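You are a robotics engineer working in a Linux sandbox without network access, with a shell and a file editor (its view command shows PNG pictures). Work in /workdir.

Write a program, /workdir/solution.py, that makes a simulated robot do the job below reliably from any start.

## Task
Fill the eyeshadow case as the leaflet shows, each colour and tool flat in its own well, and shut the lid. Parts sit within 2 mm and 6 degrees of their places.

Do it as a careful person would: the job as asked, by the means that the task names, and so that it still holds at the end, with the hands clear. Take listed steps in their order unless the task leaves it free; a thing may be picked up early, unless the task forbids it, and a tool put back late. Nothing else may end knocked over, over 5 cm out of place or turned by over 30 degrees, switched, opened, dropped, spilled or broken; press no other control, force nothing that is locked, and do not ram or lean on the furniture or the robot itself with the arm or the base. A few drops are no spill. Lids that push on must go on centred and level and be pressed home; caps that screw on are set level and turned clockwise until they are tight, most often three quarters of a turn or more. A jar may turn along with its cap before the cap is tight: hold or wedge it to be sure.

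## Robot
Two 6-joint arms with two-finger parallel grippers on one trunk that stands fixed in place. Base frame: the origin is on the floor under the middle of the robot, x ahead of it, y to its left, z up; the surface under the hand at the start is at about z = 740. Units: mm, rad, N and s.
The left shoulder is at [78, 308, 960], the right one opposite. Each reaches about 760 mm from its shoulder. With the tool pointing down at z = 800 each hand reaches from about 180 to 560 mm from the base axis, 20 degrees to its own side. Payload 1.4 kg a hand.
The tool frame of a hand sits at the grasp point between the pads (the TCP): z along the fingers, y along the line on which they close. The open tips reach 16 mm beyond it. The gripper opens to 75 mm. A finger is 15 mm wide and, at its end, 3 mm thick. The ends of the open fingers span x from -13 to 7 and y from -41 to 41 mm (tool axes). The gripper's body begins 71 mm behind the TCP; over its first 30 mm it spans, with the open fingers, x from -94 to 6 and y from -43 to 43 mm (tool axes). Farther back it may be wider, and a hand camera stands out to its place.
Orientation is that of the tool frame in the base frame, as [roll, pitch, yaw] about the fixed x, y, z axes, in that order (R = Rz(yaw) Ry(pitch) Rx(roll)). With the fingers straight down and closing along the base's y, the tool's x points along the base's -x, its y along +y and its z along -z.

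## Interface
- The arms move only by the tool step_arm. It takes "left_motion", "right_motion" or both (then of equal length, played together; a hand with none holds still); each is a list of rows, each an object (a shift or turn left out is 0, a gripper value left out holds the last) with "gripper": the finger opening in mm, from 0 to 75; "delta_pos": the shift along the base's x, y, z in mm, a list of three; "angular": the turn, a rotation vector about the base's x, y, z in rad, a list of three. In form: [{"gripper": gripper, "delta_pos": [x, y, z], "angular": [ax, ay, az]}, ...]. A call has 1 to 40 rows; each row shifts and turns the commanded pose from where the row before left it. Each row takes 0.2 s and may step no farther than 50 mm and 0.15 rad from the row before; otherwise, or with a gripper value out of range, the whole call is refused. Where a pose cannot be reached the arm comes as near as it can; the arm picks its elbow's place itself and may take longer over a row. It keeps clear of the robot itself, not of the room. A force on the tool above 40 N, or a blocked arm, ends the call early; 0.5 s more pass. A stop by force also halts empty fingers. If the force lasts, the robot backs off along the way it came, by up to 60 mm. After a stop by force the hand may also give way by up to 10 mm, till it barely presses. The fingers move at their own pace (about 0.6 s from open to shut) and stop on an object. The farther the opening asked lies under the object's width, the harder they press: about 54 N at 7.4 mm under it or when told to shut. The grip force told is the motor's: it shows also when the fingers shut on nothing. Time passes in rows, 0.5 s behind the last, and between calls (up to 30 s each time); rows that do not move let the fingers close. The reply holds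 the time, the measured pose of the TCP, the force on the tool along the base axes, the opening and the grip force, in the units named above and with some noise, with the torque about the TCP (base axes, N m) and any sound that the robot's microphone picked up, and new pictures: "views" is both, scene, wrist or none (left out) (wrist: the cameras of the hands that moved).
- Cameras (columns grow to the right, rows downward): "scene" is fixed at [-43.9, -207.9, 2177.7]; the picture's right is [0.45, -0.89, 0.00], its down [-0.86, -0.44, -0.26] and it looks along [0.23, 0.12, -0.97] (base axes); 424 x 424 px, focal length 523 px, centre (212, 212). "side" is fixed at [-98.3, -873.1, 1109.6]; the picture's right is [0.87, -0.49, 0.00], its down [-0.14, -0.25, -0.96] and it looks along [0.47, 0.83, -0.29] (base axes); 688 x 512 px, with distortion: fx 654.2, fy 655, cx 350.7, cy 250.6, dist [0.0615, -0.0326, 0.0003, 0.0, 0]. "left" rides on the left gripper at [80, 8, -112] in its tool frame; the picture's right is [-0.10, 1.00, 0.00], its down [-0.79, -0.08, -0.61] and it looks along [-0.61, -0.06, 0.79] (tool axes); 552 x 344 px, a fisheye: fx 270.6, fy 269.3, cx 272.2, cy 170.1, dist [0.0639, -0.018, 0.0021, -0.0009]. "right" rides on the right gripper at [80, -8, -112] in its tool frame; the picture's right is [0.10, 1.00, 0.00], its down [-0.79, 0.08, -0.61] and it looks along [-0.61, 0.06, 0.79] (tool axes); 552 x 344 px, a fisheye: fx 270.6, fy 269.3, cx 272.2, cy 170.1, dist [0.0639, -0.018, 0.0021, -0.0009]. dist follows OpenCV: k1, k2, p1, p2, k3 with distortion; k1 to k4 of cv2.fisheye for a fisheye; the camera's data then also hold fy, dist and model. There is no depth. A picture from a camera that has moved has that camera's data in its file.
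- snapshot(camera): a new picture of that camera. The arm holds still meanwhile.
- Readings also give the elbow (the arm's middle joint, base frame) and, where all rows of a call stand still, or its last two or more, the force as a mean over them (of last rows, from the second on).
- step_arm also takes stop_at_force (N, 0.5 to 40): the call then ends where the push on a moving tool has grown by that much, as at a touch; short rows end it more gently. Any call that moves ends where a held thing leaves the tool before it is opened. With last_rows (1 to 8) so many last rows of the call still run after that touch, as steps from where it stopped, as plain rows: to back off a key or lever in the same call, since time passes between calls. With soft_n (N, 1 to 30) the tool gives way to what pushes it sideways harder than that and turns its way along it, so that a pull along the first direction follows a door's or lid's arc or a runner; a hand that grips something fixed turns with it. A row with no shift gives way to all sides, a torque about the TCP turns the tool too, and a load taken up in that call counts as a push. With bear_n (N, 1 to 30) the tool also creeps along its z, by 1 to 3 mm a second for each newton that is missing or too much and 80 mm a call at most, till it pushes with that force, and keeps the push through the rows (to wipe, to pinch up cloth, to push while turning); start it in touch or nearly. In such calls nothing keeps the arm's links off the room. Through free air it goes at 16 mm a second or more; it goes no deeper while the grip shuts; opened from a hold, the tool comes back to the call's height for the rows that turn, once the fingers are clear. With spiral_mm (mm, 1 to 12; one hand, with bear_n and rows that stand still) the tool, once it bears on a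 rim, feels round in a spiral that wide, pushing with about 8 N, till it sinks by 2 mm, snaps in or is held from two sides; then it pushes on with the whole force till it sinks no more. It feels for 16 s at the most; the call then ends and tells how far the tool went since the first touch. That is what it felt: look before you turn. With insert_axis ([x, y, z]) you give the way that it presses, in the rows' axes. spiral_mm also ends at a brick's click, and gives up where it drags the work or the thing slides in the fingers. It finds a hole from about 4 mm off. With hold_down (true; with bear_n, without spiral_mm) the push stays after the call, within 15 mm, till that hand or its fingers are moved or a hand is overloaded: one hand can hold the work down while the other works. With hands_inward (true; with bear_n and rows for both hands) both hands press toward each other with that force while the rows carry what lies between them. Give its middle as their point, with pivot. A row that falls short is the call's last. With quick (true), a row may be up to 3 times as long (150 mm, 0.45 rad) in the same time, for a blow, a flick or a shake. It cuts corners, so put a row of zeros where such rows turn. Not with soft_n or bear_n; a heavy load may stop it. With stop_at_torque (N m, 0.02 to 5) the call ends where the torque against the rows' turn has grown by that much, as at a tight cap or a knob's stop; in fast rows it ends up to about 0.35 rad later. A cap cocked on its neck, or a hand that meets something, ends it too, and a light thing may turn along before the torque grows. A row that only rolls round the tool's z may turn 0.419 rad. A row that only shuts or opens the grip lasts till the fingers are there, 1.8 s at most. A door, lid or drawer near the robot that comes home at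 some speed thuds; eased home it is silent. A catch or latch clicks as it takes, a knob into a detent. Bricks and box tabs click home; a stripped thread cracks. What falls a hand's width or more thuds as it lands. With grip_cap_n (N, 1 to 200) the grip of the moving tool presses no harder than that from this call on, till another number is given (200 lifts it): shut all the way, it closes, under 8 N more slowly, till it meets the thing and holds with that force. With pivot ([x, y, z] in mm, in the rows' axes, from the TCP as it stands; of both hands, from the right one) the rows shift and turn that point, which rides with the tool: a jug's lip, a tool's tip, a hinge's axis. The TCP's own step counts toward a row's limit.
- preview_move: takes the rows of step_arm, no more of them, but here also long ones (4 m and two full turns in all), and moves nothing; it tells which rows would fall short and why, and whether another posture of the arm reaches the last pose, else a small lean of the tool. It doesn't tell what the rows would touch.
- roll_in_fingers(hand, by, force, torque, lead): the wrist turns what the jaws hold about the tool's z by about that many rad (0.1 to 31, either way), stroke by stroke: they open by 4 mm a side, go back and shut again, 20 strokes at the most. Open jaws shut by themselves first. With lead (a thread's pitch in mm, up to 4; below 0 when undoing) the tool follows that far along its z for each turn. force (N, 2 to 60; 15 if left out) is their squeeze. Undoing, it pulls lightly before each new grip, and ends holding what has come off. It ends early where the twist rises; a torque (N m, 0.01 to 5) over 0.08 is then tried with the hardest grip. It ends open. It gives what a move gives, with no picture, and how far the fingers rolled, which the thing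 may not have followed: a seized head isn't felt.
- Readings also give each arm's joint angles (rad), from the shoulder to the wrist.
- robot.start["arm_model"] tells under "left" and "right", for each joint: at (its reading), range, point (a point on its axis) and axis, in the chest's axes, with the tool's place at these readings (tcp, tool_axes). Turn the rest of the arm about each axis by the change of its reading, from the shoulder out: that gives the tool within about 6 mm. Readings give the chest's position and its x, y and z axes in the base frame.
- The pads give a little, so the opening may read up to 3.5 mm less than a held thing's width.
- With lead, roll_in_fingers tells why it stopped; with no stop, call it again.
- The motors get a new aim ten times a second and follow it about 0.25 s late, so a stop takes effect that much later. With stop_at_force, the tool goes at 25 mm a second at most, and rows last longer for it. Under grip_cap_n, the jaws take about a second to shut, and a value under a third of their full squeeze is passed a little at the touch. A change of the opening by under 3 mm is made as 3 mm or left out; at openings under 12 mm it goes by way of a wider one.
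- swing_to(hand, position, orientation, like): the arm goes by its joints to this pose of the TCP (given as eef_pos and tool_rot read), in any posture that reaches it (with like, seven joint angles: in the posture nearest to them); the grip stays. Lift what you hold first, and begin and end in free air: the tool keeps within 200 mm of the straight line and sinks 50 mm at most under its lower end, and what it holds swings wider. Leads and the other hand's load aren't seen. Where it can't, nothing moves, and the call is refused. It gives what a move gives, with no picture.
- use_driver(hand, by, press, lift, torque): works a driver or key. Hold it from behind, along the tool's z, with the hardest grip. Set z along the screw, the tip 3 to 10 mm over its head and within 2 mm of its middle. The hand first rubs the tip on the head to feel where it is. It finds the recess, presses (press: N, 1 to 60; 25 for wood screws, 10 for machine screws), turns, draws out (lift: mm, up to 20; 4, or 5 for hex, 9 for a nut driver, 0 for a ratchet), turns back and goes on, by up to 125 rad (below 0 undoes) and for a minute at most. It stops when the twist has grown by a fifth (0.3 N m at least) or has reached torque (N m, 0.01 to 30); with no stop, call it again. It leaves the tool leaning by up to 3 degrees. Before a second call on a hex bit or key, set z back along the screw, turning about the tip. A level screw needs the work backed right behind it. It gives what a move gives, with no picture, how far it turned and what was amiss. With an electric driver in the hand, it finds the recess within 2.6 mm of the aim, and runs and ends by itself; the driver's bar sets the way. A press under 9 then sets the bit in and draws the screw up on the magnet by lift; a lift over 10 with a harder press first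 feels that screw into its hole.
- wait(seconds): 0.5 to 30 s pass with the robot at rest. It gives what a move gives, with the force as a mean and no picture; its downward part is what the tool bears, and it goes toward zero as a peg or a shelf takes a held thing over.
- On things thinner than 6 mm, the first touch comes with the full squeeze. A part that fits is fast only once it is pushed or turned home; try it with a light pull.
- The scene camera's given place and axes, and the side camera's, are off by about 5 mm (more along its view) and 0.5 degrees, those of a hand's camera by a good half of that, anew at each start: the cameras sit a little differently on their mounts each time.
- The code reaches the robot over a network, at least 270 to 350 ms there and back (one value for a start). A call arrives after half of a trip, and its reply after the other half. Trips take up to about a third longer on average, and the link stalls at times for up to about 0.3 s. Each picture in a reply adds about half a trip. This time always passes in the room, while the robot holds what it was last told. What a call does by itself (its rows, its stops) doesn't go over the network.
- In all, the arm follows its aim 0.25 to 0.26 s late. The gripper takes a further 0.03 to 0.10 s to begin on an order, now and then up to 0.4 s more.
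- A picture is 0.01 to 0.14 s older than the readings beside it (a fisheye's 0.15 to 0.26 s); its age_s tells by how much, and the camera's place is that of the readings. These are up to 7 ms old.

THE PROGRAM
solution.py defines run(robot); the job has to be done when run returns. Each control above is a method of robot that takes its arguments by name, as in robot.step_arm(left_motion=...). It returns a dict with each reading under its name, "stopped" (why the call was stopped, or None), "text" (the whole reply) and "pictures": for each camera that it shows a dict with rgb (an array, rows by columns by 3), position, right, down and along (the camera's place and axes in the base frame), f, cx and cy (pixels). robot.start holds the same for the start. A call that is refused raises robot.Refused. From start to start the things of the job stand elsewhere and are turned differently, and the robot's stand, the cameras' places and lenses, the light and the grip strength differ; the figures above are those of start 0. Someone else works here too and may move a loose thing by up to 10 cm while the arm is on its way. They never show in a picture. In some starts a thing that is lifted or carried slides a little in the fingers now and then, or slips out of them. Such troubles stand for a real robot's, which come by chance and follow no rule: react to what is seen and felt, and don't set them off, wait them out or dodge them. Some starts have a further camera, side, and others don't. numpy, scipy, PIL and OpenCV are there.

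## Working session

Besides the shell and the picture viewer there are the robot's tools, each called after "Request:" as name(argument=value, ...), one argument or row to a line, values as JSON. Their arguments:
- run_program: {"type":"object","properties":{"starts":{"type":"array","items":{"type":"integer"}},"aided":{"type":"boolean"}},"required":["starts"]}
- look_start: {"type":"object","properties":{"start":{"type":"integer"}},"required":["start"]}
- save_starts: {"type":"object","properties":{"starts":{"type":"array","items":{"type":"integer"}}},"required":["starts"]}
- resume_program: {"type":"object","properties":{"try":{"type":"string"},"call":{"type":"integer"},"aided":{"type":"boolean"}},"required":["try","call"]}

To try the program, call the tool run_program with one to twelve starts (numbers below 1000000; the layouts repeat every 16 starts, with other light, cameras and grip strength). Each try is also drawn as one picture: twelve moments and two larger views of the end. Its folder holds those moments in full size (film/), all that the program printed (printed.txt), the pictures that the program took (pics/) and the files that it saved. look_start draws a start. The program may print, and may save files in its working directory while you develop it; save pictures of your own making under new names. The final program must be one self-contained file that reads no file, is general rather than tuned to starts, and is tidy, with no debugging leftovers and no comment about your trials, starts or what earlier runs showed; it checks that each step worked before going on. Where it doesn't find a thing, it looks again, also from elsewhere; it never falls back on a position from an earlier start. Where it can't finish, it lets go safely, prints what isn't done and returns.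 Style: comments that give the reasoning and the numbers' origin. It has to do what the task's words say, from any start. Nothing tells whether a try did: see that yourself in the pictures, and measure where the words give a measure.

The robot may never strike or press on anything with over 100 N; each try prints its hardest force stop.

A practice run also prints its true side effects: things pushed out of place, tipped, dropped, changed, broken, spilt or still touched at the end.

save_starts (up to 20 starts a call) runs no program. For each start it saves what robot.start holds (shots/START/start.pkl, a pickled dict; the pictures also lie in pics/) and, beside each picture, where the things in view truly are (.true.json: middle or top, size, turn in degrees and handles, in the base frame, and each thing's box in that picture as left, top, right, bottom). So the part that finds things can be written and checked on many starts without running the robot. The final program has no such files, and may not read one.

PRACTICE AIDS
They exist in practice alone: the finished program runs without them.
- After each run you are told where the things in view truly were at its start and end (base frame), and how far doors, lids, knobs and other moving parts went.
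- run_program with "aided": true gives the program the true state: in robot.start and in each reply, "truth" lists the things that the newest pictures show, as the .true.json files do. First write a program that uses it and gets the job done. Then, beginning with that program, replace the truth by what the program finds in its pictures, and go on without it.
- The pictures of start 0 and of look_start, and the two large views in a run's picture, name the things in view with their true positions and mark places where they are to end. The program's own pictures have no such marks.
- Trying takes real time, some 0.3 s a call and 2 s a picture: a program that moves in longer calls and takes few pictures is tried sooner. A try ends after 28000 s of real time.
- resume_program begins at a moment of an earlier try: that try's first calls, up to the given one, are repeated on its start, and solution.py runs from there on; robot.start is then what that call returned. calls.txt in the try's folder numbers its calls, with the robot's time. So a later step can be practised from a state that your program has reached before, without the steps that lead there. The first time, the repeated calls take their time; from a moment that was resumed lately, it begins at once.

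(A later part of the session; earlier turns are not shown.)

```bash
cd /workdir && cat dev/p3_arm.py dev/p4_pans.py
```

```text
# ---------------------------------------------------------------- an arm and its camera

class Arm:
    """An arm's readings and what has been learnt of where it truly is.

    The unknowns, with their likely size: the case's place and yaw as this arm sees it, the zero errors of five
    joints (the swivel's is part of the case's place), the sag of three, and the camera's shift and turn on its
    mount. Angles are in 0.01 rad, so that all are of one order.
    """
    SPREAD = np.array([15, 15, 4, 5] + [2, 2, 4, 4, 4] + [1, 1, 1] + [2.5] * 3 + [0.4] * 3)
    PLAY = np.array([2.5, 0, 0, 0, 1.5, 1.5]) * 1e-3
    FRICTION = np.array([7, 16, 15, 13, 9, 9]) * 1e-3
    # The readings give the camera's place only roughly rounded; this is their mean (place, turn in degrees).
    MOUNT = {"left": ([80.1, 7.9, -112.8], [-28.43, -31.38, 91.77]),
             "right": ([80.0, -7.9, -112.9], [-30.56, -27.72, 81.10])}

    def __init__(self, name, start):
        self.name, self.side = name, 1 if name == "left" else -1
        self.chain = Chain(start["arm_model"][name], np.array(start["chest position"]), np.array(start["chest axes"]))
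        self.origin, self.yaw = np.zeros(3), 0.0
        self.errors = np.zeros(len(self.SPREAD))
        self.learnt = self.errors.copy()
        self.board = np.full(3, 128.0)
        self.lag = np.array([-self.FRICTION, self.FRICTION])
        self.motors = None
        self.read(start)
        self.aim, self.opening = self.q.copy(), min(self.width, 75.0)

    def read(self, reply):
        R = Rotation.from_euler("xyz", reply[self.name + "_tool_rot"]).as_matrix()
        motors = self.chain.inverse(np.array(reply[self.name + "_eef_pos"], float), R)[0]
        # A link stays behind until its motor has crossed the play.
        self.q = motors if self.motors is None else np.clip(self.q, motors - self.PLAY, motors + self.PLAY)
        self.motors = motors
        self.width, self.squeeze = float(reply[self.name + "_grip_width"]), float(reply[self.name + "_grip_force"])

    def bend(self, q, errors):
        """True less read joint angles: the zero errors, and sag that grows with each link's lever."""
        links = np.cumsum(((q - self.chain.at) * self.chain.sense + self.chain.zero)[1:4])
        levers = np.cumsum((np.sin(links) * [0.5, 0.5, 0.5])[::-1])[::-1]
        return 0.01 * np.r_[0, errors[4:7] + errors[9:12] * levers, errors[7:9]]

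    def pose(self, q=None, errors=None):
        """The tool's place and axes in the case's frame."""
        q, errors = self.q if q is None else q, self.errors if errors is None else errors
        p, R = self.chain.forward(q + self.bend(q, errors))
        back = turn([0, 0, -self.yaw - 0.01 * errors[3]])
        return back @ (p - self.origin - errors[:3]), back @ R

    def joints(self, p, R):
        """The readings at which the tool has this pose, and the reach to spare there."""
        forth = turn([0, 0, self.yaw + 0.01 * self.errors[3]])
        q, spare = self.chain.inverse(forth @ p + self.origin + self.errors[:3], forth @ R)
        return q - self.bend(q - self.bend(q, self.errors), self.errors), spare

    def mount(self, errors=None):
        errors = self.errors if errors is None else errors
        place, turned = self.MOUNT[self.name]
        return place + errors[12:15], turn(0.01 * errors[15:18]) @ turn(rad(turned))

    def camera(self, q, errors=None):
        (p, R), (place, axes) = self.pose(q, errors), self.mount(errors)
        return p + R @ place, R @ axes

    def view(self, picture):
        """A picture just taken, placed in the case's frame, with the gripper masked."""
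        view = View(picture)
        view.q, view.width = self.q.copy(), self.width
        self.place(view)
        board = board_colour(view)
        view.board = self.board = self.board if board is None else board
        return view

    def place(self, view, margin=3):
        view.p, view.R = self.camera(view.q)
        view.hidden[:] = 0
        shapes = [np.array([[7, y, z] for y in (-48, 0, 48) for z in (-100, -57)])]
        for side in (-1, 1):
            inner, outer, rear, knee, heel, pad = finger_corners(view.width, side)
            down = np.array([0, side * 7, -18])
            shapes += [[inner, outer, rear, knee, (rear + pad) / 2],
                       [knee, (rear + pad) / 2, pad, pad + [-20, 0, -22], heel, heel + down, heel + [0, 0, -50]]]
        for shape in shapes:
            uv = view.pixel(np.array(shape), *self.mount())
            cv2.fillConvexPoly(view.hidden, cv2.convexHull(np.round(uv).astype(np.int32)), 1)
        view.hidden = cv2.dilate(view.hidden, np.ones((2 * margin + 1,) * 2, np.uint8))

    def calibrate(self, case_views, finger_views, reaches):
        """Fit the unknowns to the case's outline and to the fingers' own; gives the misfit on the case in px."""
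        for reach in reaches:
            fingers, cases = [], []
            for view in finger_views:
                view.p, view.R = self.mount()
                view.hidden[:] = 0
                fingers.append((view, *find_steps(view, finger_outline(view.width), min(reach, 3))))
            for view in case_views:
                self.place(view)
                cases.append((view, *find_steps(view, case_outline(view.p), reach)))

            def misfit(errors):
                # The joints' play blurs the case's evidence, the fingers' is sharp: it is weighted fourfold.
                mount = self.mount(errors)
                return np.concatenate(
                    [((v.pixel(X, *self.camera(v.q, errors)) - uv) * n).sum(1) for v, X, uv, n in cases]
                    + [4 * ((v.pixel(X, *mount) - uv) * n).sum(1) for v, X, uv, n in fingers])

            self.errors = solve(misfit, self.errors, self.SPREAD, 4.0, max(1.5, reach / 4), rounds=1)
        return np.median(np.abs(misfit(self.errors)[:sum(len(c[1]) for c in cases)])) if cases else 0.0

    def trim(self, view):
        """Take up the last millimetre from the case's outline in one picture, for the moves that follow it."""
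        spread = np.array([1.2, 1.2, 0.8, 0.15, 0.15, 0.15, 0.2, 0.2, 0.2])
        change = np.zeros(len(spread))
        for reach in (5, 2.5):
            X, uv, n = find_steps(view, case_outline(view.p), reach)
            change = solve(lambda d: ((view.pixel(X, *self.camera(view.q, self.learnt + np.r_[d, np.zeros(9)])) - uv) * n).sum(1),
                           change, spread, 1.0, 0.5, rounds=1)
            self.errors = self.learnt + np.r_[change, np.zeros(9)]
            view.p, view.R = self.camera(view.q)

    def base(self):
        return turn([0, 0, -self.yaw - 0.01 * self.errors[3]]) @ (self.chain.base - self.origin - self.errors[:3])

    def bearing(self, p):
        return np.arctan2(*(p - self.base())[1::-1])

    def effort(self, p, R):
        """How awkward a pose is: infinite out of reach, growing near the ends of the reach and of the joints."""
        q, spare = self.joints(p, R)
        room = np.minimum(q - self.chain.range[:, 0], self.chain.range[:, 1] - q).min()
        if spare < 2 or room < 0.06:
            return np.inf
        return (max(0, 1 - spare / 30) ** 2 * 3 + max(0, 1 - room / 0.4) ** 2 * 3 + 0.15 * q[5] ** 2
                + (np.arccos(np.clip(-R[2, 2], -1, 1)) / 0.6) ** 2)

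    def nearest(self, p, R):
        """Joints for a pose, drawn in toward the base as far as the reach demands."""
        for _ in range(4):
            q, spare = self.joints(p, R)
            if spare >= 1.5:
                break
            p = p - (2 - spare) * 1.1 * heading(self.bearing(p))
        return np.clip(q, self.chain.range[:, 0] + 0.03, self.chain.range[:, 1] - 0.03)

    def lead(self, change, share=1.0):
        """How far beyond a goal the aim must lie for friction to let each joint get there."""
        return share * np.where(change > 0, self.lag[1], self.lag[0]) * np.tanh(np.abs(change) / 0.002)

    def rows(self, aims, opening):
        """Pairs of an aim and the row of step_arm that leads to it, within the joints' range and a row's limits."""
        low = self.chain.range[:, 0] + [0.02, 0.02, 0.06, 0.02, 0.02, 0.02]
        last, pose, pairs = self.aim, self.chain.forward(self.aim), []
        for goal in np.clip(aims, low, self.chain.range[:, 1] - 0.02):
            p, R = self.chain.forward(goal)
            count = max(np.linalg.norm(p - pose[0]) / 47, np.linalg.norm(turn_of(R @ pose[1].T)) / 0.14)
            for last in np.linspace(last, goal, 2 if count <= 1 else int(1.5 * count) + 2)[1:]:
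                p, R = self.chain.forward(last)
                pairs.append((last, {"delta_pos": (p - pose[0]).tolist(), "angular": turn_of(R @ pose[1].T).tolist(),
                                     "gripper": float(opening)}))
                pose = p, R
        return pairs

    def paced(self, corners, speed):
        """Aims along a polygon in joint space, starting and ending gently; `speed` is the top one in mm a row."""
        fine = np.concatenate([np.linspace(a, b, 8, endpoint=False) for a, b in zip([self.aim, *corners], corners)] + [corners[-1:]])
        poses = [self.chain.forward(q) for q in fine]
        steps = [max(np.linalg.norm(b[0] - a[0]) / speed, np.linalg.norm(turn_of(b[1] @ a[1].T)) / min(0.13, speed / 150), 1e-6)
                 for a, b in zip(poses, poses[1:])]
        way = np.r_[0, np.cumsum(steps)]
        count = int(np.ceil(way[-1] + min(3, 2 * np.sqrt(way[-1]))))
        pace = np.minimum(np.minimum(np.arange(count), np.arange(count)[::-1]) + 0.5, 3)
        marks = np.cumsum(pace) / pace.sum() * way[-1]
        return np.array([np.interp(marks, way, joint) for joint in fine.T]).T

    def find_fingers(self, view):
        """Slide the mount till the fingers' outline lies on that in the picture, then fit it."""
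        edge, best = finger_outline(view.width), (-np.inf, None)
        for dx in np.arange(-9, 9.1, 1.5):
            for dy in np.arange(-8, 8.1):
                self.errors[12:14] = dx, dy
                view.p, view.R = self.mount()
                uv, n = across(view, edge)
                contrast = view.sample(view.grey, uv + 2 * n) - view.sample(view.grey, uv - 2 * n)
                best = max(best, (np.minimum(contrast, 40).sum(), (dx, dy)))
        self.errors[12:14] = best[1]
        self.calibrate([], [view], (3, 3))

    def find_case(self, view, span):
        """Shift and turn the case till its outline has dark inside and light outside."""
        self.place(view, 6)
        outline = [(cv2.GaussianBlur(view.grey, (0, 0), 2), case_outline(view.p)[::2])]
        shift, yaw, _ = match(view, outline, around(0, span, 4), around(0, span, 4), around(0, span / 400, 0.02), 5)
        self.errors[:3] += turn([0, 0, self.yaw + 0.01 * self.errors[3]]) @ shift
        self.errors[3] += 100 * yaw


# ---------------------------------------------------------------- finding pans

# Brightness, and two colour differences that count double: the metal round the powder has every brightness.
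OPPONENT = np.array([[1, 1, 1], [3, -3, 0], [1.7, 1.7, -3.4]], np.float32).T / 3


def board_colour(view):
    """The grey board's colour in this picture, against which all others are taken; None if it is not in sight."""
    x, y = np.meshgrid(np.arange(-100, 215, 12.0), np.arange(-330, 335, 12.0))
    X = np.stack([x.ravel(), y.ravel(), np.full(x.size, BOARD_Z)], 1)
    X = X[(np.abs(X[:, 1]) > CASE[1] + 12) | (X[:, 0] < -CASE[0] - 8)]
    uv = view.pixel(X)
    seen = view.shows(uv, 8) & (unit(X - view.p)[:, 2] < -0.4)
    return np.median(view.sample(view.rgb, uv[seen]), axis=0) if seen.sum() > 20 else None


def patches(view):
    """Outlines of evenly coloured, convex patches that could be a pan's face."""
    smooth = cv2.GaussianBlur(np.sqrt(view.rgb + 8), (0, 0), 1.0) @ OPPONENT
    slope = np.sqrt((cv2.Sobel(smooth, -1, 1, 0) ** 2 + cv2.Sobel(smooth, -1, 0, 1) ** 2).sum(2))
    found = []
    for level in np.percentile(slope, 35) * np.array([9, 5.5, 3.6, 2.6, 2.0]):
        even = cv2.morphologyEx(((slope < level) & (view.hidden == 0)).astype(np.uint8), cv2.MORPH_OPEN, np.ones((3, 3)))
        _, labels, stats, middles = cv2.connectedComponentsWithStats(even, connectivity=4)
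        spots = view.on_level(middles, BOARD_Z)
        mm = np.linalg.norm(spots - view.p, axis=1) / view.f[0]
        area = stats[:, 4] * mm ** 2
        for k in np.nonzero((stats[:, 4] > 25) & (area > 60) & (area < 2000) & (mm < 2))[0]:
            x, y, w, h, count = stats[k]
            hull = cv2.convexHull(np.argwhere(labels[y:y + h, x:x + w] == k)[:, ::-1].astype(np.int32))[:, 0] + [x, y]
            if count > 0.85 * cv2.contourArea(hull) and all(np.linalg.norm(middles[k] - m) > 2.5 for m, _ in found):
                # The slope at an edge is some two pixels wide.
                ring = 2.2 * np.array([heading(a)[:2] for a in np.arange(12) * np.pi / 6])
                found.append((middles[k], cv2.convexHull((hull[:, None] + ring).reshape(-1, 2).astype(np.float32))[:, 0]))
    return [hull for _, hull in found]


def poses_of(view, uv, shape):
    """The poses in which a face of this shape has the outline's middle and second moments."""
    rays = view.ray(uv)
    axis = unit(rays.mean(0))
    right = unit(np.cross(view.R[:, 1], axis))
    frame = np.c_[right, np.cross(axis, right), axis]
    flat = 1000 * rays @ frame[:, :2] / (rays @ axis)[:, None]
    m = cv2.moments(flat.astype(np.float32))
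    middle = np.array([m["m10"], m["m01"]]) / m["m00"]
    sizes, axes = np.linalg.eigh(np.array([[m["mu20"], m["mu11"]], [m["mu11"], m["mu02"]]]) / m["m00"])
    root = axes * np.sqrt(np.maximum(sizes, 1e-3)) @ axes.T
    # Stretched to equal moments a rectangle is a square, whose sides show its turn.
    angle = rad(cv2.minAreaRect(((flat - middle) @ np.linalg.inv(root)).astype(np.float32))[2])
    for spin in (0.0,) if shape.round else (angle, angle + np.pi / 2):
        A = root @ turn([0, 0, spin])[:2, :2] / shape.moments
        _, s, vt = np.linalg.svd(A)
        for sign in (-1, 1):
            long, short = (frame @ np.vstack([A / s[0], sign * np.sqrt(1 - (s[1] / s[0]) ** 2) * vt[1]])).T
            yield view.p + frame @ np.r_[middle, 1000] / s[0], np.c_[long, -short, np.cross(short, long)]


def placed(edge, p, R):
    edge = edge @ R.T
    edge[:, 0] += p
    return edge


class Sight:
    """Where a face's outline runs in one picture: going outward, the first clear step away from its colour."""

    def __init__(self, view, shape, p, R, reach):
        self.view, self.edge = view, shape.edge
        inner = view.pixel(p + np.concatenate([shape.edge[::2, 0] * 0.3, shape.edge[:, 0] * 0.62]) @ R.T)
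        inner = view.sample(view.rgb, inner[view.shows(inner, 1)])
        uv, n = across(view, placed(self.edge, p, R))
        seen = view.shows(uv - n * reach, 2) & view.shows(uv + n * 2, 2)
        self.index, self.uv, self.n = np.zeros(0, int), uv[:0], n[:0]
        self.shown, self.colour, self.grain, self.rim = seen.mean(), np.ones(3), np.inf, 0.0
        if len(inner) < 12 or seen.sum() < 8:
            return
        self.colour = np.median(inner, axis=0)
        self.grain = np.median(np.linalg.norm((inner - self.colour) @ OPPONENT, axis=1))
        s, rgb = profiles(view, view.rgb, uv[seen], n[seen], reach)
        change = ndi.gaussian_filter1d((rgb - self.colour) @ OPPONENT, 2.0, axis=1)
        slope = 4 * np.gradient(np.linalg.norm(change, axis=2), axis=1)
        least = np.maximum(0.4 * slope.max(1, keepdims=True), 2.5)
        top = (slope >= least) & (slope >= np.roll(slope, -1, 1)) & (slope >= np.roll(slope, 1, 1))
        first = top[:, 2:].argmax(1) + 2
        offset, height = peaks(s, np.where(np.arange(len(s)) <= first[:, None] + 1, slope, 0))
        good = height >= least[:, 0]
        self.index, self.uv, self.n = np.nonzero(seen)[0][good], (uv[seen] + n[seen] * offset[:, None])[good], n[seen][good]
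        if good.any():
            beyond = np.minimum(first + 3, len(s) - 1)
            self.rim = np.median(change[np.arange(len(first)), beyond, 0][good])

    def misfit(self, p, R, grow, shift=0.0):
        edge = self.edge[self.index]
        return ((self.view.pixel(p + (edge[:, 0] + grow * edge[:, 2]) @ R.T) + shift - self.uv) * self.n).sum(1)


class ToolSight(Sight):
    """Where a handle's outline runs in one picture: the steepest fall of its tinge."""

    def __init__(self, view, shape, p, R, reach):
        self.view, self.edge = view, shape.outline((view.p - p) @ R)
        uv, n = across(view, placed(self.edge, p, R))
        seen = view.shows(uv - n * 2, 2) & view.shows(uv + n * 2, 2)
        s, tinge = profiles(view, shape.tinge(view), uv, n, reach)
        offset, fall = peaks(s, -4 * ndi.gaussian_filter1d(tinge, 2.5, axis=1, order=1))
        good = seen & (fall > 0.05)
        self.index, self.uv, self.n, self.shown = np.nonzero(good)[0], (uv + n * offset[:, None])[good], n[good], seen.mean()


class Fit:
    """The pose of a face that best explains some sights, held near (p, R) within `spread` (mm and 0.01 rad)."""

    def __init__(self, shape, sights, p, R, spread, floor=None, grow=0.0, give=0.3):
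        def pose(x):
            return p + x[:3], R @ turn(0.01 * x[3:6])

        def misfit(x):
            # Each earlier picture may be shifted a little: the camera's place is not known as sharply.
            at, axes = pose(x)
            shifts = np.r_[x[7:], 0, 0].reshape(-1, 2)
            out = [s.misfit(at, axes, grow + x[6], d) for s, d in zip(sights, shifts)]
            if floor is not None:
                out.append(np.full(25, 0.2 * (shape.hull(at, axes)[:, 2].min() - floor)))
            return np.concatenate(out)

        spread = np.r_[spread, give, np.full(2 * len(sights) - 2, 1.2)]
        if shape.tool:
            spread[3] = 0.01  # a turn about its own axis does not show
        x = solve(misfit, np.zeros(len(spread)), spread, 0.7, 0.5, rounds=3)
        self.shape, self.sights, (self.p, self.R), self.grow = shape, sights, pose(x), grow + x[6]
        r = misfit(x)
        count = sum(len(s.index) for s in sights)
        shown = sum(s.shown * len(s.edge) for s in sights)
        self.support = (np.abs(r[:count]) < (1.2 if shape.tool else 0.7)).sum() / max(shown, 1)
        self.cost = 0.5 * np.log1p((r / 0.5) ** 2).sum() + 0.8 * (shown - count) + ((x / spread) ** 2).sum()
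        self.tilt = np.arccos(np.clip(self.R[2, 2], -1, 1))


FREE = np.array([30, 30, 30, 50, 50, 50])
FLAT = np.array([30, 30, 1.0, 1.0, 1.0, 50])


def levelled(R):
    return turn([0, 0, np.arctan2(R[1, 0], R[0, 0])])


def rest(shape, sights, p, R):
    """The likeliest way in which a pan near this pose rests: flat on a surface, or leaning with its foot on one."""
    eye, fits = sights[-1].view.p, []
    for floor in (TABLE_Z, BOARD_Z, 0.0, WELL_Z, WELL_Z + HEIGHT) + (REST_Z,) * shape.tool:
        for axes, spread in ((levelled(R), FLAT), (R, FREE)):
            flat = spread is FLAT
            rise = -shape.hull(np.zeros(3), axes)[:, 2].min()
            scale = (floor + rise - eye[2]) / (p[2] - eye[2])
            at = eye + (p - eye) * scale
            hull = shape.hull(at, axes)
            foot = at if flat else hull[hull[:, 2].argmin()]
            surface = 0.0 if floor > BOARD_Z else floor
            borne = outside(at, *RESTS) < 0 if floor == REST_Z else ground(foot, -4) <= surface <= ground(foot, 4)
            if abs(scale - 1) > 0.17 or not borne or (flat and R[2, 2] < 0.9):
                continue
            fit = Fit(shape, sights, at, axes, spread, None if flat else floor)
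            hull = shape.hull(fit.p, fit.R)
            # Nothing reaches into the board, and a pan can only lean where there is an edge to lean on.
            fit.cost += max(0, (np.minimum(ground(hull, -2), BOARD_Z) - hull[:, 2]).max() - 1.5) ** 2
            # It seldom lies on top of others, or on the board among the rests.
            fit.cost += 6 * (floor > 0) + 4 * (shape.tool and floor == BOARD_Z and outside(at, *RESTS) < 0)
            if not flat:
                propped = floor > BOARD_Z or (ground(hull, 3).max() > floor and fit.tilt > 0.2)
                fit.cost += 3 if propped or fit.tilt > 1.35 else 9
            fit.floor, fit.flat = floor, flat
            fits.append(fit)
    return min(fits, key=lambda f: f.cost, default=None)


def name_of(shape, colour, tilt=0.0):
    """The name that fits a colour best, and how badly. Shade changes the brightness much, the hue little."""
    names = {**{n: c for n, c in COLOUR.items() if SHAPE[n] is shape}, **OTHERS}
    known, colour = np.array(list(names.values())), np.maximum(colour, 0.01)
    shade = np.log(colour.sum() / known.sum(1))
    hue = np.log((colour / np.exp(shade)[:, None] + 0.2) / (known + 0.2))
    misfit = np.hypot(np.linalg.norm(hue, axis=1) / 0.05, (shade + 0.2 * tilt) / (0.16 + 0.08 * tilt))
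    return list(names)[misfit.argmin()], misfit.min()


def named(fit):
    sight = fit.sights[-1]
    if fit.shape.tool:
        fit.name = next(name for name in TOOLS if TOOLS[name] is fit.shape)
        fit.doubt = 8 * (1 - fit.support) + np.linalg.norm(fit.p - sight.view.p) / 200
        return fit
    fit.name, fit.doubt = name_of(fit.shape, sight.colour / sight.view.board, fit.tilt)
    if fit.name in ("black", "well"):
        fit.name = "black" if sight.rim > 0.08 * sight.view.board.mean() and fit.grow < 0.8 else "well"
    fit.doubt += 8 * (1 - fit.support) + np.linalg.norm(fit.p - sight.view.p) / 200
    return fit


def follow(view, shape, p, R, reaches=(3.5, 2.5), spread=FREE, give=0.01):
    """The thing near a guessed pose, with an outline true to size within `give`; None if that is not there."""
    for reach in reaches:
        sight = (ToolSight if shape.tool else Sight)(view, shape, p, R, reach)
        fit = Fit(shape, [sight], p, R, spread, give=0.2 if shape.tool else give)
        p, R = fit.p, fit.R
        if fit.support < 0.4:
            return None
    return fit if fit.support > 0.7 else None


def find_pans(view, near=None, radius=0.0):
    """All faces in a picture, or those round a place, each as the list of its possible poses, best first."""
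    found = []
    for uv in patches(view):
        spot = view.on_level(uv.mean(0), BOARD_Z)
        away = np.linalg.norm(spot - view.p)
        if near is not None and np.linalg.norm((spot - near)[:2]) > radius + 20 or view.p[2] < 0.3 * away:
            continue
        fits = []
        colour = np.median(view.sample(view.rgb, (uv + uv.mean(0)) / 2), axis=0) / view.board
        for shape in (ROUND, DEEP):
            if min(name_of(shape, colour, tilt)[1] for tilt in (0, 1.2)) > 6:
                continue
            for p, R in poses_of(view, uv, shape):
                if abs(np.linalg.norm(p - view.p) / away - 1) < 0.3 and R[2, 2] > -0.3 and unit(view.p - p) @ R[:, 2] > 0.22:
                    fit = follow(view, shape, p, R)
                    if fit and fit.sights[0].shown > 0.6:
                        fits.append(rest(shape, fit.sights, fit.p, fit.R))
        fits = [named(f) for f in fits if f and f.support > 0.7 and unit(view.p - f.p) @ f.R[:, 2] > 0.22]
        fits = sorted((f for f in fits if f.name != "well" and f.doubt < 8), key=lambda f: f.cost / len(f.shape.edge))
        if fits:
            found.append([f for f in fits if f.shape is fits[0].shape])
    found.sort(key=lambda fits: fits[0].cost)
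    return [f for k, f in enumerate(found) if all(np.linalg.norm(f[0].p - g[0].p) > 9 for g in found[:k])]


def find_tools(view):
    """The tools in a picture: streaks of a handle's tinge and size, with something that stands out beyond one end."""
    found = []
    for shape in TOOLS.values():
        tinge = cv2.morphologyEx(shape.tinge(view), cv2.MORPH_CLOSE, np.ones((5, 5)))
        fits = []
        for level in (0.42, 0.58, 0.74):
            _, labels, stats, _ = cv2.connectedComponentsWithStats(((tinge > level) & (view.hidden == 0)).astype(np.uint8))
            for k in np.nonzero((stats[:, 4] > 150) & (stats[:, 4] < 6000))[0]:
                X = view.on_level(np.argwhere(labels == k)[:, ::-1], 0.0)
                along = np.linalg.svd(X - X.mean(0), full_matrices=False)[2][0]
                low, high = np.percentile(X @ along, [1, 99])
                scale = np.ptp(shape.stations) / (high - low + 1)
                if not 0.8 < scale < 1.25 or not 1.2 < (X @ np.cross(UP, along)).std() < 4.5:
                    continue
                middle = X.mean(0) + along * ((low + high) / 2 - X.mean(0) @ along)
                middle = view.p + (middle - view.p) * min(scale, 1.15)
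                ways = []
                for way in (along, -along):
                    p = middle - way * shape.stations[[0, -1]].mean()
                    beyond = p + np.arange(26, 35, 2.0)[:, None, None] * way + np.array([[0], [-7], [7]]) * np.cross(UP, way)
                    shade = np.log(np.maximum(view.sample(view.rgb, view.pixel(beyond)), 0) / view.board + 0.2)
                    ways.append((np.linalg.norm((shade[:, 1:] - shade[:, :1]) @ OPPONENT, axis=2).min(1).mean(), p, way))
                (butt, _, _), (tip, p, way) = sorted(ways, key=lambda w: w[0])
                fit = follow(view, shape, p + UP * HEIGHT / 2, np.c_[way, np.cross(UP, way), UP], (5, 3, 2.5), FREE * [1, 1, 1, 1, 0.1, 1])
                fit = fit and fit.sights[0].shown > 0.93 and rest(shape, fit.sights, fit.p, fit.R)
                if fit and fit.support > 0.7 and tip > 0.1:
                    fits.append(named(fit))
                    fit.doubt += 4 * butt / tip
        found += [[min(fits, key=lambda f: f.doubt)]] if fits else []
    return found
```

```bash
cd /workdir && cat dev/p5_room.py dev/p6_move.py dev/p7_plan.py
```

```text
# ---------------------------------------------------------------- what the hands must keep off

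TIP = 16.0
HINGE, LID_LENGTH, LID_OPEN = np.array([83.0, 0, 4.0]), 160.0, rad(150)


def finger_points(width):
    """Points on the fingers, in the tool frame: the tips, the slanting rear edge, the front edge and the back."""
    one = [[x, y, TIP] for x in (6.2, 1, -4.3) for y in (0, 2.8)]
    one += [[-9, 0, 10], [-14, 0, 4], [-14, 4.5, 4], [-29, 0, -13], [-29, 7.5, -13], [-54, 2, -40], [-54, 19, -40]]
    one += [[6.2, 0, 6], [6.2, 4.5, 6], [6.3, 0, -13], [6.3, 7.5, -13], [6.4, 14, -30], [6.5, 21, -45]]
    return np.concatenate([(np.array(one) + [0, width / 2, 0]) * [1, side, 1] for side in (-1, 1)])


def body_points(width):
    """Points on the gripper's body, its motor and the camera on its stalk."""
    half = max(43, width / 2 + 28)
    points = [[x, y, z] for x in (8, -43, -94) for y in (-half, 0, half) for z in (-65, -100)]
    points += [[-44 + x, y, z] for x, y in ((45, 0), (-45, 0), (0, 45), (0, -45)) for z in (-150, -210)]
    return np.array(points + [[80 + x, y, -112 + z] for x, z in ((-16, 10), (10, 18), (20, -8)) for y in (-22, 22)])


class Room:
    """The fixed things round the case, and the loose ones as last seen."""

    def __init__(self, leaflet, bases):
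        self.leaflet, self.bases = leaflet, bases
        self.loose = []
        self.lid_open = True

    def fixed(self, X):
        """Distance of points from leaflet, lid, tool rests, tray and the robot itself."""
        x, y, z = np.moveaxis(X, -1, 0)
        u, v, w = np.moveaxis((X - self.leaflet[0] - UP * TABLE_Z) @ turn([0, 0, self.leaflet[1]]), -1, 0)
        parts = [np.maximum.reduce([w * np.cos(LEAN) - u * np.sin(LEAN), np.abs(v) - LEAFLET[0] / 2, w - LEAFLET[1]]),
                 np.maximum.reduce([outside(X, *RESTS), 14 - np.abs(y - RESTS[:, 1].mean()), z - 1]),
                 np.maximum.reduce([y + 368, 85 - x, z - 25]),
                 np.maximum(x - self.bases[0][0] - 95, z - TABLE_Z)]
        parts += [np.hypot(x - b[0], y - b[1]) - 65 for b in self.bases]
        parts.append(np.hypot(x - self.bases[0][0] + 60, y - (self.bases[0][1] + self.bases[1][1]) / 2) - 70)
        if self.lid_open:
            above = (z - HINGE[2]) * -np.cos(LID_OPEN) - (x - HINGE[0]) * np.sin(LID_OPEN)
            parts.append(np.maximum(outside(X, np.array([HINGE[0], -CASE[1]]), np.array([232, CASE[1]])), above - 3))
        return np.minimum.reduce(parts)

    def gap(self, X, but=None):
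        """Distance of points from everything but the ground and the thing at the place `but`."""
        gap = self.fixed(X)
        middle = X.reshape(-1, 3).mean(0)
        span = np.linalg.norm(X - middle, axis=-1).max()
        for fit in self.loose:
            if np.linalg.norm(fit.p - middle) < span + 45 and (but is None or np.linalg.norm(fit.p - but) > 14):
                gap = np.minimum(gap, fit.shape.distance(X, fit.p, fit.R))
        return gap

    def crowding(self, p, R, width, but=None, low=False):
        """A cost for how near a hand comes to things; infinite where it would touch. `low`: the tips work on the ground."""
        fingers, body = (p + points @ R.T for points in (finger_points(width), body_points(width)))
        X = np.concatenate([fingers, body])
        gap = np.minimum(self.gap(X, but), X[:, 2] - ground(X, 3) + np.r_[np.full(len(fingers), 99.0 * low), np.zeros(len(body))])
        tight = min(gap[:len(fingers)].min() + 2, gap[len(fingers):].min() - 2)
        return np.inf if tight < 0 else 6 * max(0, 1 - tight / 9) ** 2


# ---------------------------------------------------------------- moving

class Stuck(Exception):
    """A step cannot be done from where things are."""


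class Mover:
    """The two arms, moved one at a time while the other waits at its side of the table."""

    def __init__(self, robot):
        self.robot = robot
        self.arms = [Arm(name, robot.start) for name in HANDS]
        self.room, self.busy, self.reply = None, None, robot.start

    def send(self, arm, aims=(), still=0, opening=None, learn=0.25, **options):
        """Run the arm through these aims, then `still` rows with a new opening if given. False if it ended early."""
        aims, before = list(aims), arm.q
        pairs = arm.rows(aims, arm.opening) if aims else []
        arm.opening = arm.opening if opening is None else float(np.clip(opening, 0, 75))
        pairs += [(pairs[-1][0] if pairs else arm.aim, {"gripper": arm.opening})] * still
        for k in range(0, len(pairs), 40):
            self.reply = self.robot.step_arm(**{arm.name + "_motion": [row for _, row in pairs[k:k + 40]]}, **options)
            for each in self.arms:
                each.read(self.reply)
            # After a stop, or a row that fell short, the robot counts the next shift from where the tool is.
            if self.reply["stopped"] or "out of reach" in self.reply["text"]:
                LOG('STOPPED', self.reply["stopped"]) #DEV
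                arm.aim = arm.motors.copy()
                return False
            arm.aim = pairs[k:k + 40][-1][0]
        # A joint that has just moved trails its aim by its friction.
        lag = arm.aim - arm.motors
        for k, way in enumerate((-1, 1)):
            fresh = (way * (arm.q - before) > 0.004) & (way * lag > 0.1 * arm.FRICTION) & (way * lag < 2.2 * arm.FRICTION)
            arm.lag[k] += learn * fresh * (lag - arm.lag[k])
        return True

    def look(self, arm):
        """The view of a hand's camera. A picture is older than its readings, so the arm has to have stood still."""
        for _ in range(4):
            before = arm.pose()[0]
            self.send(arm, still=1, learn=0, views="wrist")
            if arm.name in self.reply["pictures"] and np.linalg.norm(arm.pose()[0] - before) < 1.0:
                break
            LOG('not still', arm.pose()[0] - before) #DEV
        pictures = self.reply["pictures"] or self.robot.snapshot(camera=arm.name)["pictures"]
        return arm.view(pictures[arm.name])

    def grip(self, arm, opening):
        """Move the fingers alone. Their jolt shakes the joints toward the aim, so the aim is first set where they are."""
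        self.send(arm, [arm.motors] * 2, still=2, opening=opening, learn=0)

    def glide(self, arm, p, R, speed=12):
        """One short move, with allowance for friction."""
        goal = arm.nearest(p, R)
        return self.send(arm, arm.paced([goal + arm.lead(goal - arm.q, 0.8)], speed), still=1)

    def settle(self, arm, p, R, beyond=0.0):
        """Come down on a pose from 7 mm over it, and go on for `beyond` mm.

        A joint that starts from rest jumps by a millimetre or two, but one that has run for a while trails its
        aim steadily. So each joint backs off and comes in from a known side, those not needed for sinking first.
        """
        goal = arm.nearest(p, R)
        down = arm.nearest(p - UP, R) - goal
        sinking = np.abs(down) > 0.0008
        way = np.where(sinking, np.sign(down), [1, 1, -1, 1, 1, 1])
        start = goal - way * np.maximum(7 * np.abs(down), 0.006 + 2 * arm.PLAY)
        ahead, behind = (np.where(sense * way > 0, arm.lag[1], arm.lag[0]) for sense in (1, -1))
        first = start + np.where((arm.q - start) * way < -0.002, ahead, behind)
        count = max(2, int(np.linalg.norm(arm.pose()[0] - p) / 6))
        aims = [*np.linspace(arm.aim, first, count + 1)[1:], first]
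        aims += [start + (goal - start) * np.where(sinking, k / 4, min(k / 2.5, 1)) + ahead for k in (0.3, 1, 2, 3, 4)]
        aims += [goal + ahead + down * sinking * depth for depth in np.linspace(0, beyond, int(np.ceil(beyond / 1.8)) + 1)[1:]]
        if self.send(arm, aims, still=1, learn=0):
            lag = arm.aim - arm.motors
            clean = (way * lag > 0) & (way * lag < 2.5 * arm.FRICTION) & ~(sinking * (beyond > 0))
            for k, sense in enumerate((-1, 1)):
                arm.lag[k] += 0.5 * (clean & (way == sense)) * (lag - arm.lag[k])
            LOG('  settle', (arm.pose()[0] - p) @ turn([0, 0, arm.bearing(p)]), (goal - arm.q) * 1e3, (lag * 1e3).round(), sinking * way) #DEV
        return arm.pose()[0] - p

    def route(self, arm, p, R):
        """Joint poses that lead to a pose, as low as is clear: what slips out on the way should not fall far."""
        (here, axes), goal, width = arm.pose(), arm.nearest(p, R), max(arm.width, arm.opening)
        points = np.concatenate([finger_points(width), body_points(width)])
        best = (-np.inf, None)
        for height in (-99, 33, 39, 48, 62, 90, 130, 170):
            for front in (False, True):
                ends = [(at + UP * max(0, height - at[2]), a) for at, a in ((here, axes), (p, R))]
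                poses = ends[:1] + [(np.r_[min(at[0], 20), at[1:]], a) for at, a in ends if front and at[0] > 20] + ends[1:]
                corners = [arm.q] + [arm.nearest(*pose) for pose in poses] + [goal]
                way = [arm.pose(q) for a, b in zip(corners[1:-2], corners[2:-1]) for q in np.linspace(a, b, 14)]
                X = np.array([at + points @ a.T for at, a in way])
                gap = np.minimum(self.room.gap(X), X[..., 2] - ground(X, 5)).min(1)
                # The arm strays some 10 mm from a fast path; a held pan hangs 5 mm below the tips.
                spare = gap.min() - min(16, max(gap[0], 6) - 1, max(gap[-1], 6) - 1) if height < 0 else gap.min() - 16
                if spare >= 0 and (height > 0 or gap.min() > 14 or np.linalg.norm(p - here) < 25):
                    return corners[1:]
                if gap.min() > best[0] + 2 and height > 0:
                    best = (gap.min(), corners[1:])
        LOG('tight route', best[0]) #DEV
        return best[1]

    def travel(self, arm, p, R, opening=None):
        if self.busy not in (None, arm):
            self.park(self.busy)
        self.busy = arm
        if opening is not None:
            arm.opening = float(opening)
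        corners = self.route(arm, p, R)
        last = next((c for c in corners[-2::-1] if np.abs(c - corners[-1]).max() > 0.01), arm.q)
        # Coming down, the soft arm is late anyway; the allowance for friction is kept small.
        corners[-1] = corners[-1] + arm.lead(corners[-1] - last, 0.6)
        return self.send(arm, arm.paced(corners, 42), still=1)

    def park(self, arm):
        q = arm.chain.inverse(arm.chain.base * [1, 1, 0] + [170, 190 * arm.side, 930], tool_axes(0.84 * arm.side))[0]
        self.send(arm, arm.paced(self.route(arm, *arm.pose(q)) if self.room else [q], 45))
        self.busy = None

    def look_at(self, arm, target, distance=175, facing=(), unlike=(), opening=None):
        """A picture of a place. The camera should see the sides `facing`, and not from the directions `unlike`."""
        place, _ = arm.mount()
        width = arm.opening if opening is None else opening
        options = []
        for yaw in arm.bearing(target) + rad([0, -30, 30, -60, 60, -90, 90, -110, 110]):
            for pitch in rad([0, 15, 30, 42, -18, -36]):
                R = tool_axes(yaw, pitch)
                # The picture is free of the fingers up to 29 degrees from the tool's axis, and wide to the sides.
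                for aside in (0, -0.5, 0.5):
                    sight = R @ unit([-0.33, aside, 1])
                    for far in (1, 1.25, 1.6, 2.1):
                        p = target - sight * distance * far - R @ place
                        cost = 3 * (far - 1) + abs(aside) + 0.2 * abs(wrap(yaw - arm.bearing(target)))
                        cost += sum(12 * max(0, 0.75 + sight @ n) for n in facing)
                        cost += sum(14 * max(0, 0.5 - np.linalg.norm(sight - unit(target - eye))) for eye in unlike)
                        options += [(cost, p, R)] * int(22 < p[2] < 260)
        best = (np.inf,)
        for cost, p, R in sorted(options, key=lambda option: option[0]):
            if cost > best[0]:
                break
            cost += 0.5 * arm.effort(p, R)
            if cost < best[0]:
                best = min(best, (cost + 2 * self.room.crowding(p - 10 * UP, R, width), p, R), key=lambda option: option[0])
        if best[0] == np.inf:
            raise Stuck("there is no clear place to look from")
        self.travel(arm, *best[1:], opening)
        return self.look(arm)


# ---------------------------------------------------------------- choosing grips and places

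def axes_from(y, z):
    return np.c_[np.cross(y, z), y, z]


class Grip:
    """A tool pose (p, R) that takes a thing at the pose `found`, and the thing's width and pose in the fingers."""

    def __init__(self, arm, shape, found, p, R, width, cost, kind):
        self.arm, self.shape, self.found, self.p, self.R = arm, shape, found, p, R
        self.width, self.cost, self.kind = width, cost, kind
        self.hold(*found, p, R)

    def hold(self, at, axes, p, R):
        self.at, self.axes = (at - p) @ R, R.T @ axes

    def tool(self, at, axes):
        """The tool's pose when the thing has this one."""
        R = axes @ self.axes.T
        return at - R @ self.at, R

    def thing(self):
        """The thing's pose now."""
        p, R = self.arm.pose()
        return p + R @ self.at, R @ self.axes


def bite(fit, at, normal, R, width):
    """Where the tool, turned so, gets the most of a thing's side between its pads: the place, and a cost."""
    middle = at - normal * HEIGHT / 2
    down = unit(-UP + R[2, 1] * R[:, 1])
    points = np.concatenate([finger_points(width), finger_points(width + fit.shape.slack)]) @ R.T
    starts = middle - R @ [1, 0, TIP] + np.arange(-7, 7.1)[:, None] * np.cross(down, R[:, 1])
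    X = starts[:, None] + points
    sunk = fit.floor == WELL_Z
    deepest = np.minimum((X[..., 2] - ground(X, 2) - (0.3 if sunk else 2.0)).min(1) / -down[2], 4)
    if fit.flat:
        deepest = np.minimum(deepest, ((X - at) @ normal).min(1) + HEIGHT - fit.shape.bare)
    places = starts + deepest[:, None] * down
    x, _, z = np.moveaxis((middle + np.arange(-4, 4.1)[:, None] * normal - places[:, None]) @ R, -1, 0)
    # How far points up the thing's side lie within the pad, whose rear edge slants by 48 degrees.
    depth = np.minimum.reduce([TIP - z, 6.2 - x, 0.74 * (x + 4.3) + 0.67 * (TIP - z)])
    held = np.clip(0.4 + depth / 3, 0, 1).sum(1) - 0.01 * np.abs(x[:, 4] - 1)
    if fit.shape.tool and not sunk:
        held -= 2 * np.maximum(2.3 - depth[:, 4], 0)
    best = held.argmax()
    return places[best], np.inf if held[best] < 1.8 else 0.8 * max(0, 5.5 - held[best]) ** 2


def grips(room, arm, fit):
    """All ways for an arm to take a thing by two opposite sides."""
    shape = fit.shape
    if shape.tool:
        # A round handle can be taken with any lean about its axis.
        frames = [fit.R @ turn([lean, 0, 0]) for lean in rad([0, 9, -9, 17, -17, 24, -24, 30, -30, 36, -36])]
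        sides = [(axes, way * axes[:, 1], HEIGHT, way) for axes in frames for way in (-1, 1)]
        pitches = [0, 12, 24, 35, -12, -24]
    else:
        spin = arm.bearing(fit.p) - np.arctan2(fit.R[1, 0], fit.R[0, 0]) if shape.round and fit.flat else 0.0
        count = 24 if shape.round else 4
        sides = [(fit.R, fit.R @ heading(spin + 2 * np.pi * k / count), 2 * shape.half[k % 2], 0 if shape.round else k)
                 for k in range(count)]
        pitches = [0, 7, 14, 21, 27, 33, 38, 43, 47, 50, -10, -20, -30, -38] if fit.flat else np.arange(-135, 136, 15)
    for axes, y, width, kind in sides:
        at = fit.p + (axes[:, 2] - fit.R[:, 2]) * HEIGHT / 2
        for pitch in pitches:
            R = axes_from(y, turn(-y * rad(pitch)) @ -axes[:, 2])
            if R[2, 2] > -0.5 or abs(y[2]) > 0.6 or arm.effort(at - R[:, 2] * TIP - 8 * heading(arm.bearing(at)), R) == np.inf:
                continue
            p, cost = bite(fit, at, axes[:, 2], R, width)
            cost += arm.effort(p, R)
            if cost < np.inf:
                cost += room.crowding(p, R, width + shape.slack, fit.p, low=True)
            if cost < np.inf:
                yield Grip(arm, shape, (at, axes), p, R, width, cost, (kind, pitch))


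def lowest(shape, at, axes, z):
    """The place `at`, raised or lowered till the thing's lowest point is at height z."""
    return at + UP * (z - shape.hull(at, axes)[:, 2].min())


def entries(room, grip, name):
    """Ways to hold a thing level in its well, best first: (cost, its axes there)."""
    shape, arm, seat = grip.shape, grip.arm, WELL[name]
    if shape.round:
        facing = np.arctan2(*(grip.axes.T @ [0, 1, 0])[1::-1]) - np.pi / 2
        spins = arm.bearing(seat) + rad([0, -20, 20, -45, 45, -70, 70, -90, 90]) - facing
    else:
        spins = rad([-90] if shape.tool else [-90, 90])
    found = []
    for spin in spins:
        axes = turn([0, 0, spin])
        p, R = grip.tool(seat, axes)
        cost = arm.effort(p, R)
        # At least the lowest millimetre has to get into the well before the fingertips meet the case.
        if cost < np.inf and (p + finger_points(grip.width) @ R.T)[:, 2].min() > WELL_Z + 1.0:
            found.append((cost + room.crowding(p, R, grip.width + 8, seat, low=True), axes))
    return sorted((f for f in found if f[0] < np.inf), key=lambda f: f[0])


def resting_places(room, arms, goal, fit):
    """Free spots on the board for a thing, and their cost by how well one arm reaches both them and the goal."""
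    x, y = np.meshgrid(np.arange(-82, 171, 21.0), np.arange(-315, 316, 21.0))
    X = np.stack([x.ravel(), y.ravel(), np.full(x.size, BOARD_Z + HEIGHT)], 1)
    size = fit.shape.half[0] if fit.shape.round else np.linalg.norm(fit.shape.half)
    gap = np.minimum.reduce([room.gap(X, fit.p), outside(X, -CASE, CASE), 10 - outside(X, *BOARD)]) - size
    far = np.min([np.maximum(np.linalg.norm((X - a.base())[:, :2], axis=1), np.linalg.norm((goal - a.base())[:2])) for a in arms], 0)
    cost = (np.maximum(far - 470, 0) / 70) ** 2 + np.linalg.norm(X - fit.p, axis=1) / 300 + 3 * np.maximum(0, 1 - gap / 35) ** 2
    return X[gap > 12], cost[gap > 12]


def landings(fit):
    """The tilts of a thing's seen side at which it may be let go, each with a cost.

    Up to 45 degrees it falls flat. A pan that lies face down cannot be turned that far in one go, since the hand
    only swings through some 90 degrees over the board; it is first stood on its rim, where it has 18 degrees' grace.
    """
    flat = [(tilt, (tilt / 20) ** 2) for tilt in ([0] if fit.flat and fit.name != "metal" else [0, 15, -15, 30, -30, 45, -45])]
    if fit.name != "metal":
        return flat
    upright = [(way * tilt, 5 + ((tilt - 90) / 7) ** 2) for way in (-1, 1) for tilt in (80, 85, 90)]
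    return [(180 + tilt, cost) for tilt, cost in flat] + (upright if fit.tilt < 1.3 else [])


def lay_downs(room, grip, spots, tilts):
    """Ways to set a held thing down on the board with one of these tilts, best first: (cost, its place, its axes)."""
    arm, shape, found = grip.arm, grip.shape, []
    places, costs = spots
    reach = np.linalg.norm((places - arm.base())[:, :2], axis=1)
    normal = grip.axes[:, 2]
    for tilt, extra in tilts:
        # The thing's normal lies in the plane of the pads; the tool's pitch sets its tilt.
        pitch = wrap(np.arctan2(normal[0], -normal[2]) + rad(tilt))
        if not rad(-48) < pitch < rad(54):
            continue
        middle = 380 + 160 * np.sin(pitch)
        for k in np.argsort(costs + (np.maximum(np.abs(reach - middle) - 100, 0) / 50) ** 2)[:4]:
            for yaw in arm.bearing(places[k]) + rad([0, -45, 45, -90, 90]):
                axes = tool_axes(yaw, pitch) @ grip.axes
                at = lowest(shape, places[k], axes, BOARD_Z)
                p, R = grip.tool(at, axes)
                drop = max(0, BOARD_Z + 0.5 - (p + finger_points(grip.width) @ R.T)[:, 2].min())
                cost = costs[k] + 0.5 * arm.effort(p, R) + 0.3 * drop + extra
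                if cost < min(f[0] for f in found + [(np.inf,)]):
                    found.append((cost + room.crowding(p + drop * UP, R, grip.width + 12, at, low=True), at + drop * UP, axes))
    return sorted((f for f in found if f[0] < np.inf), key=lambda f: f[0])
```

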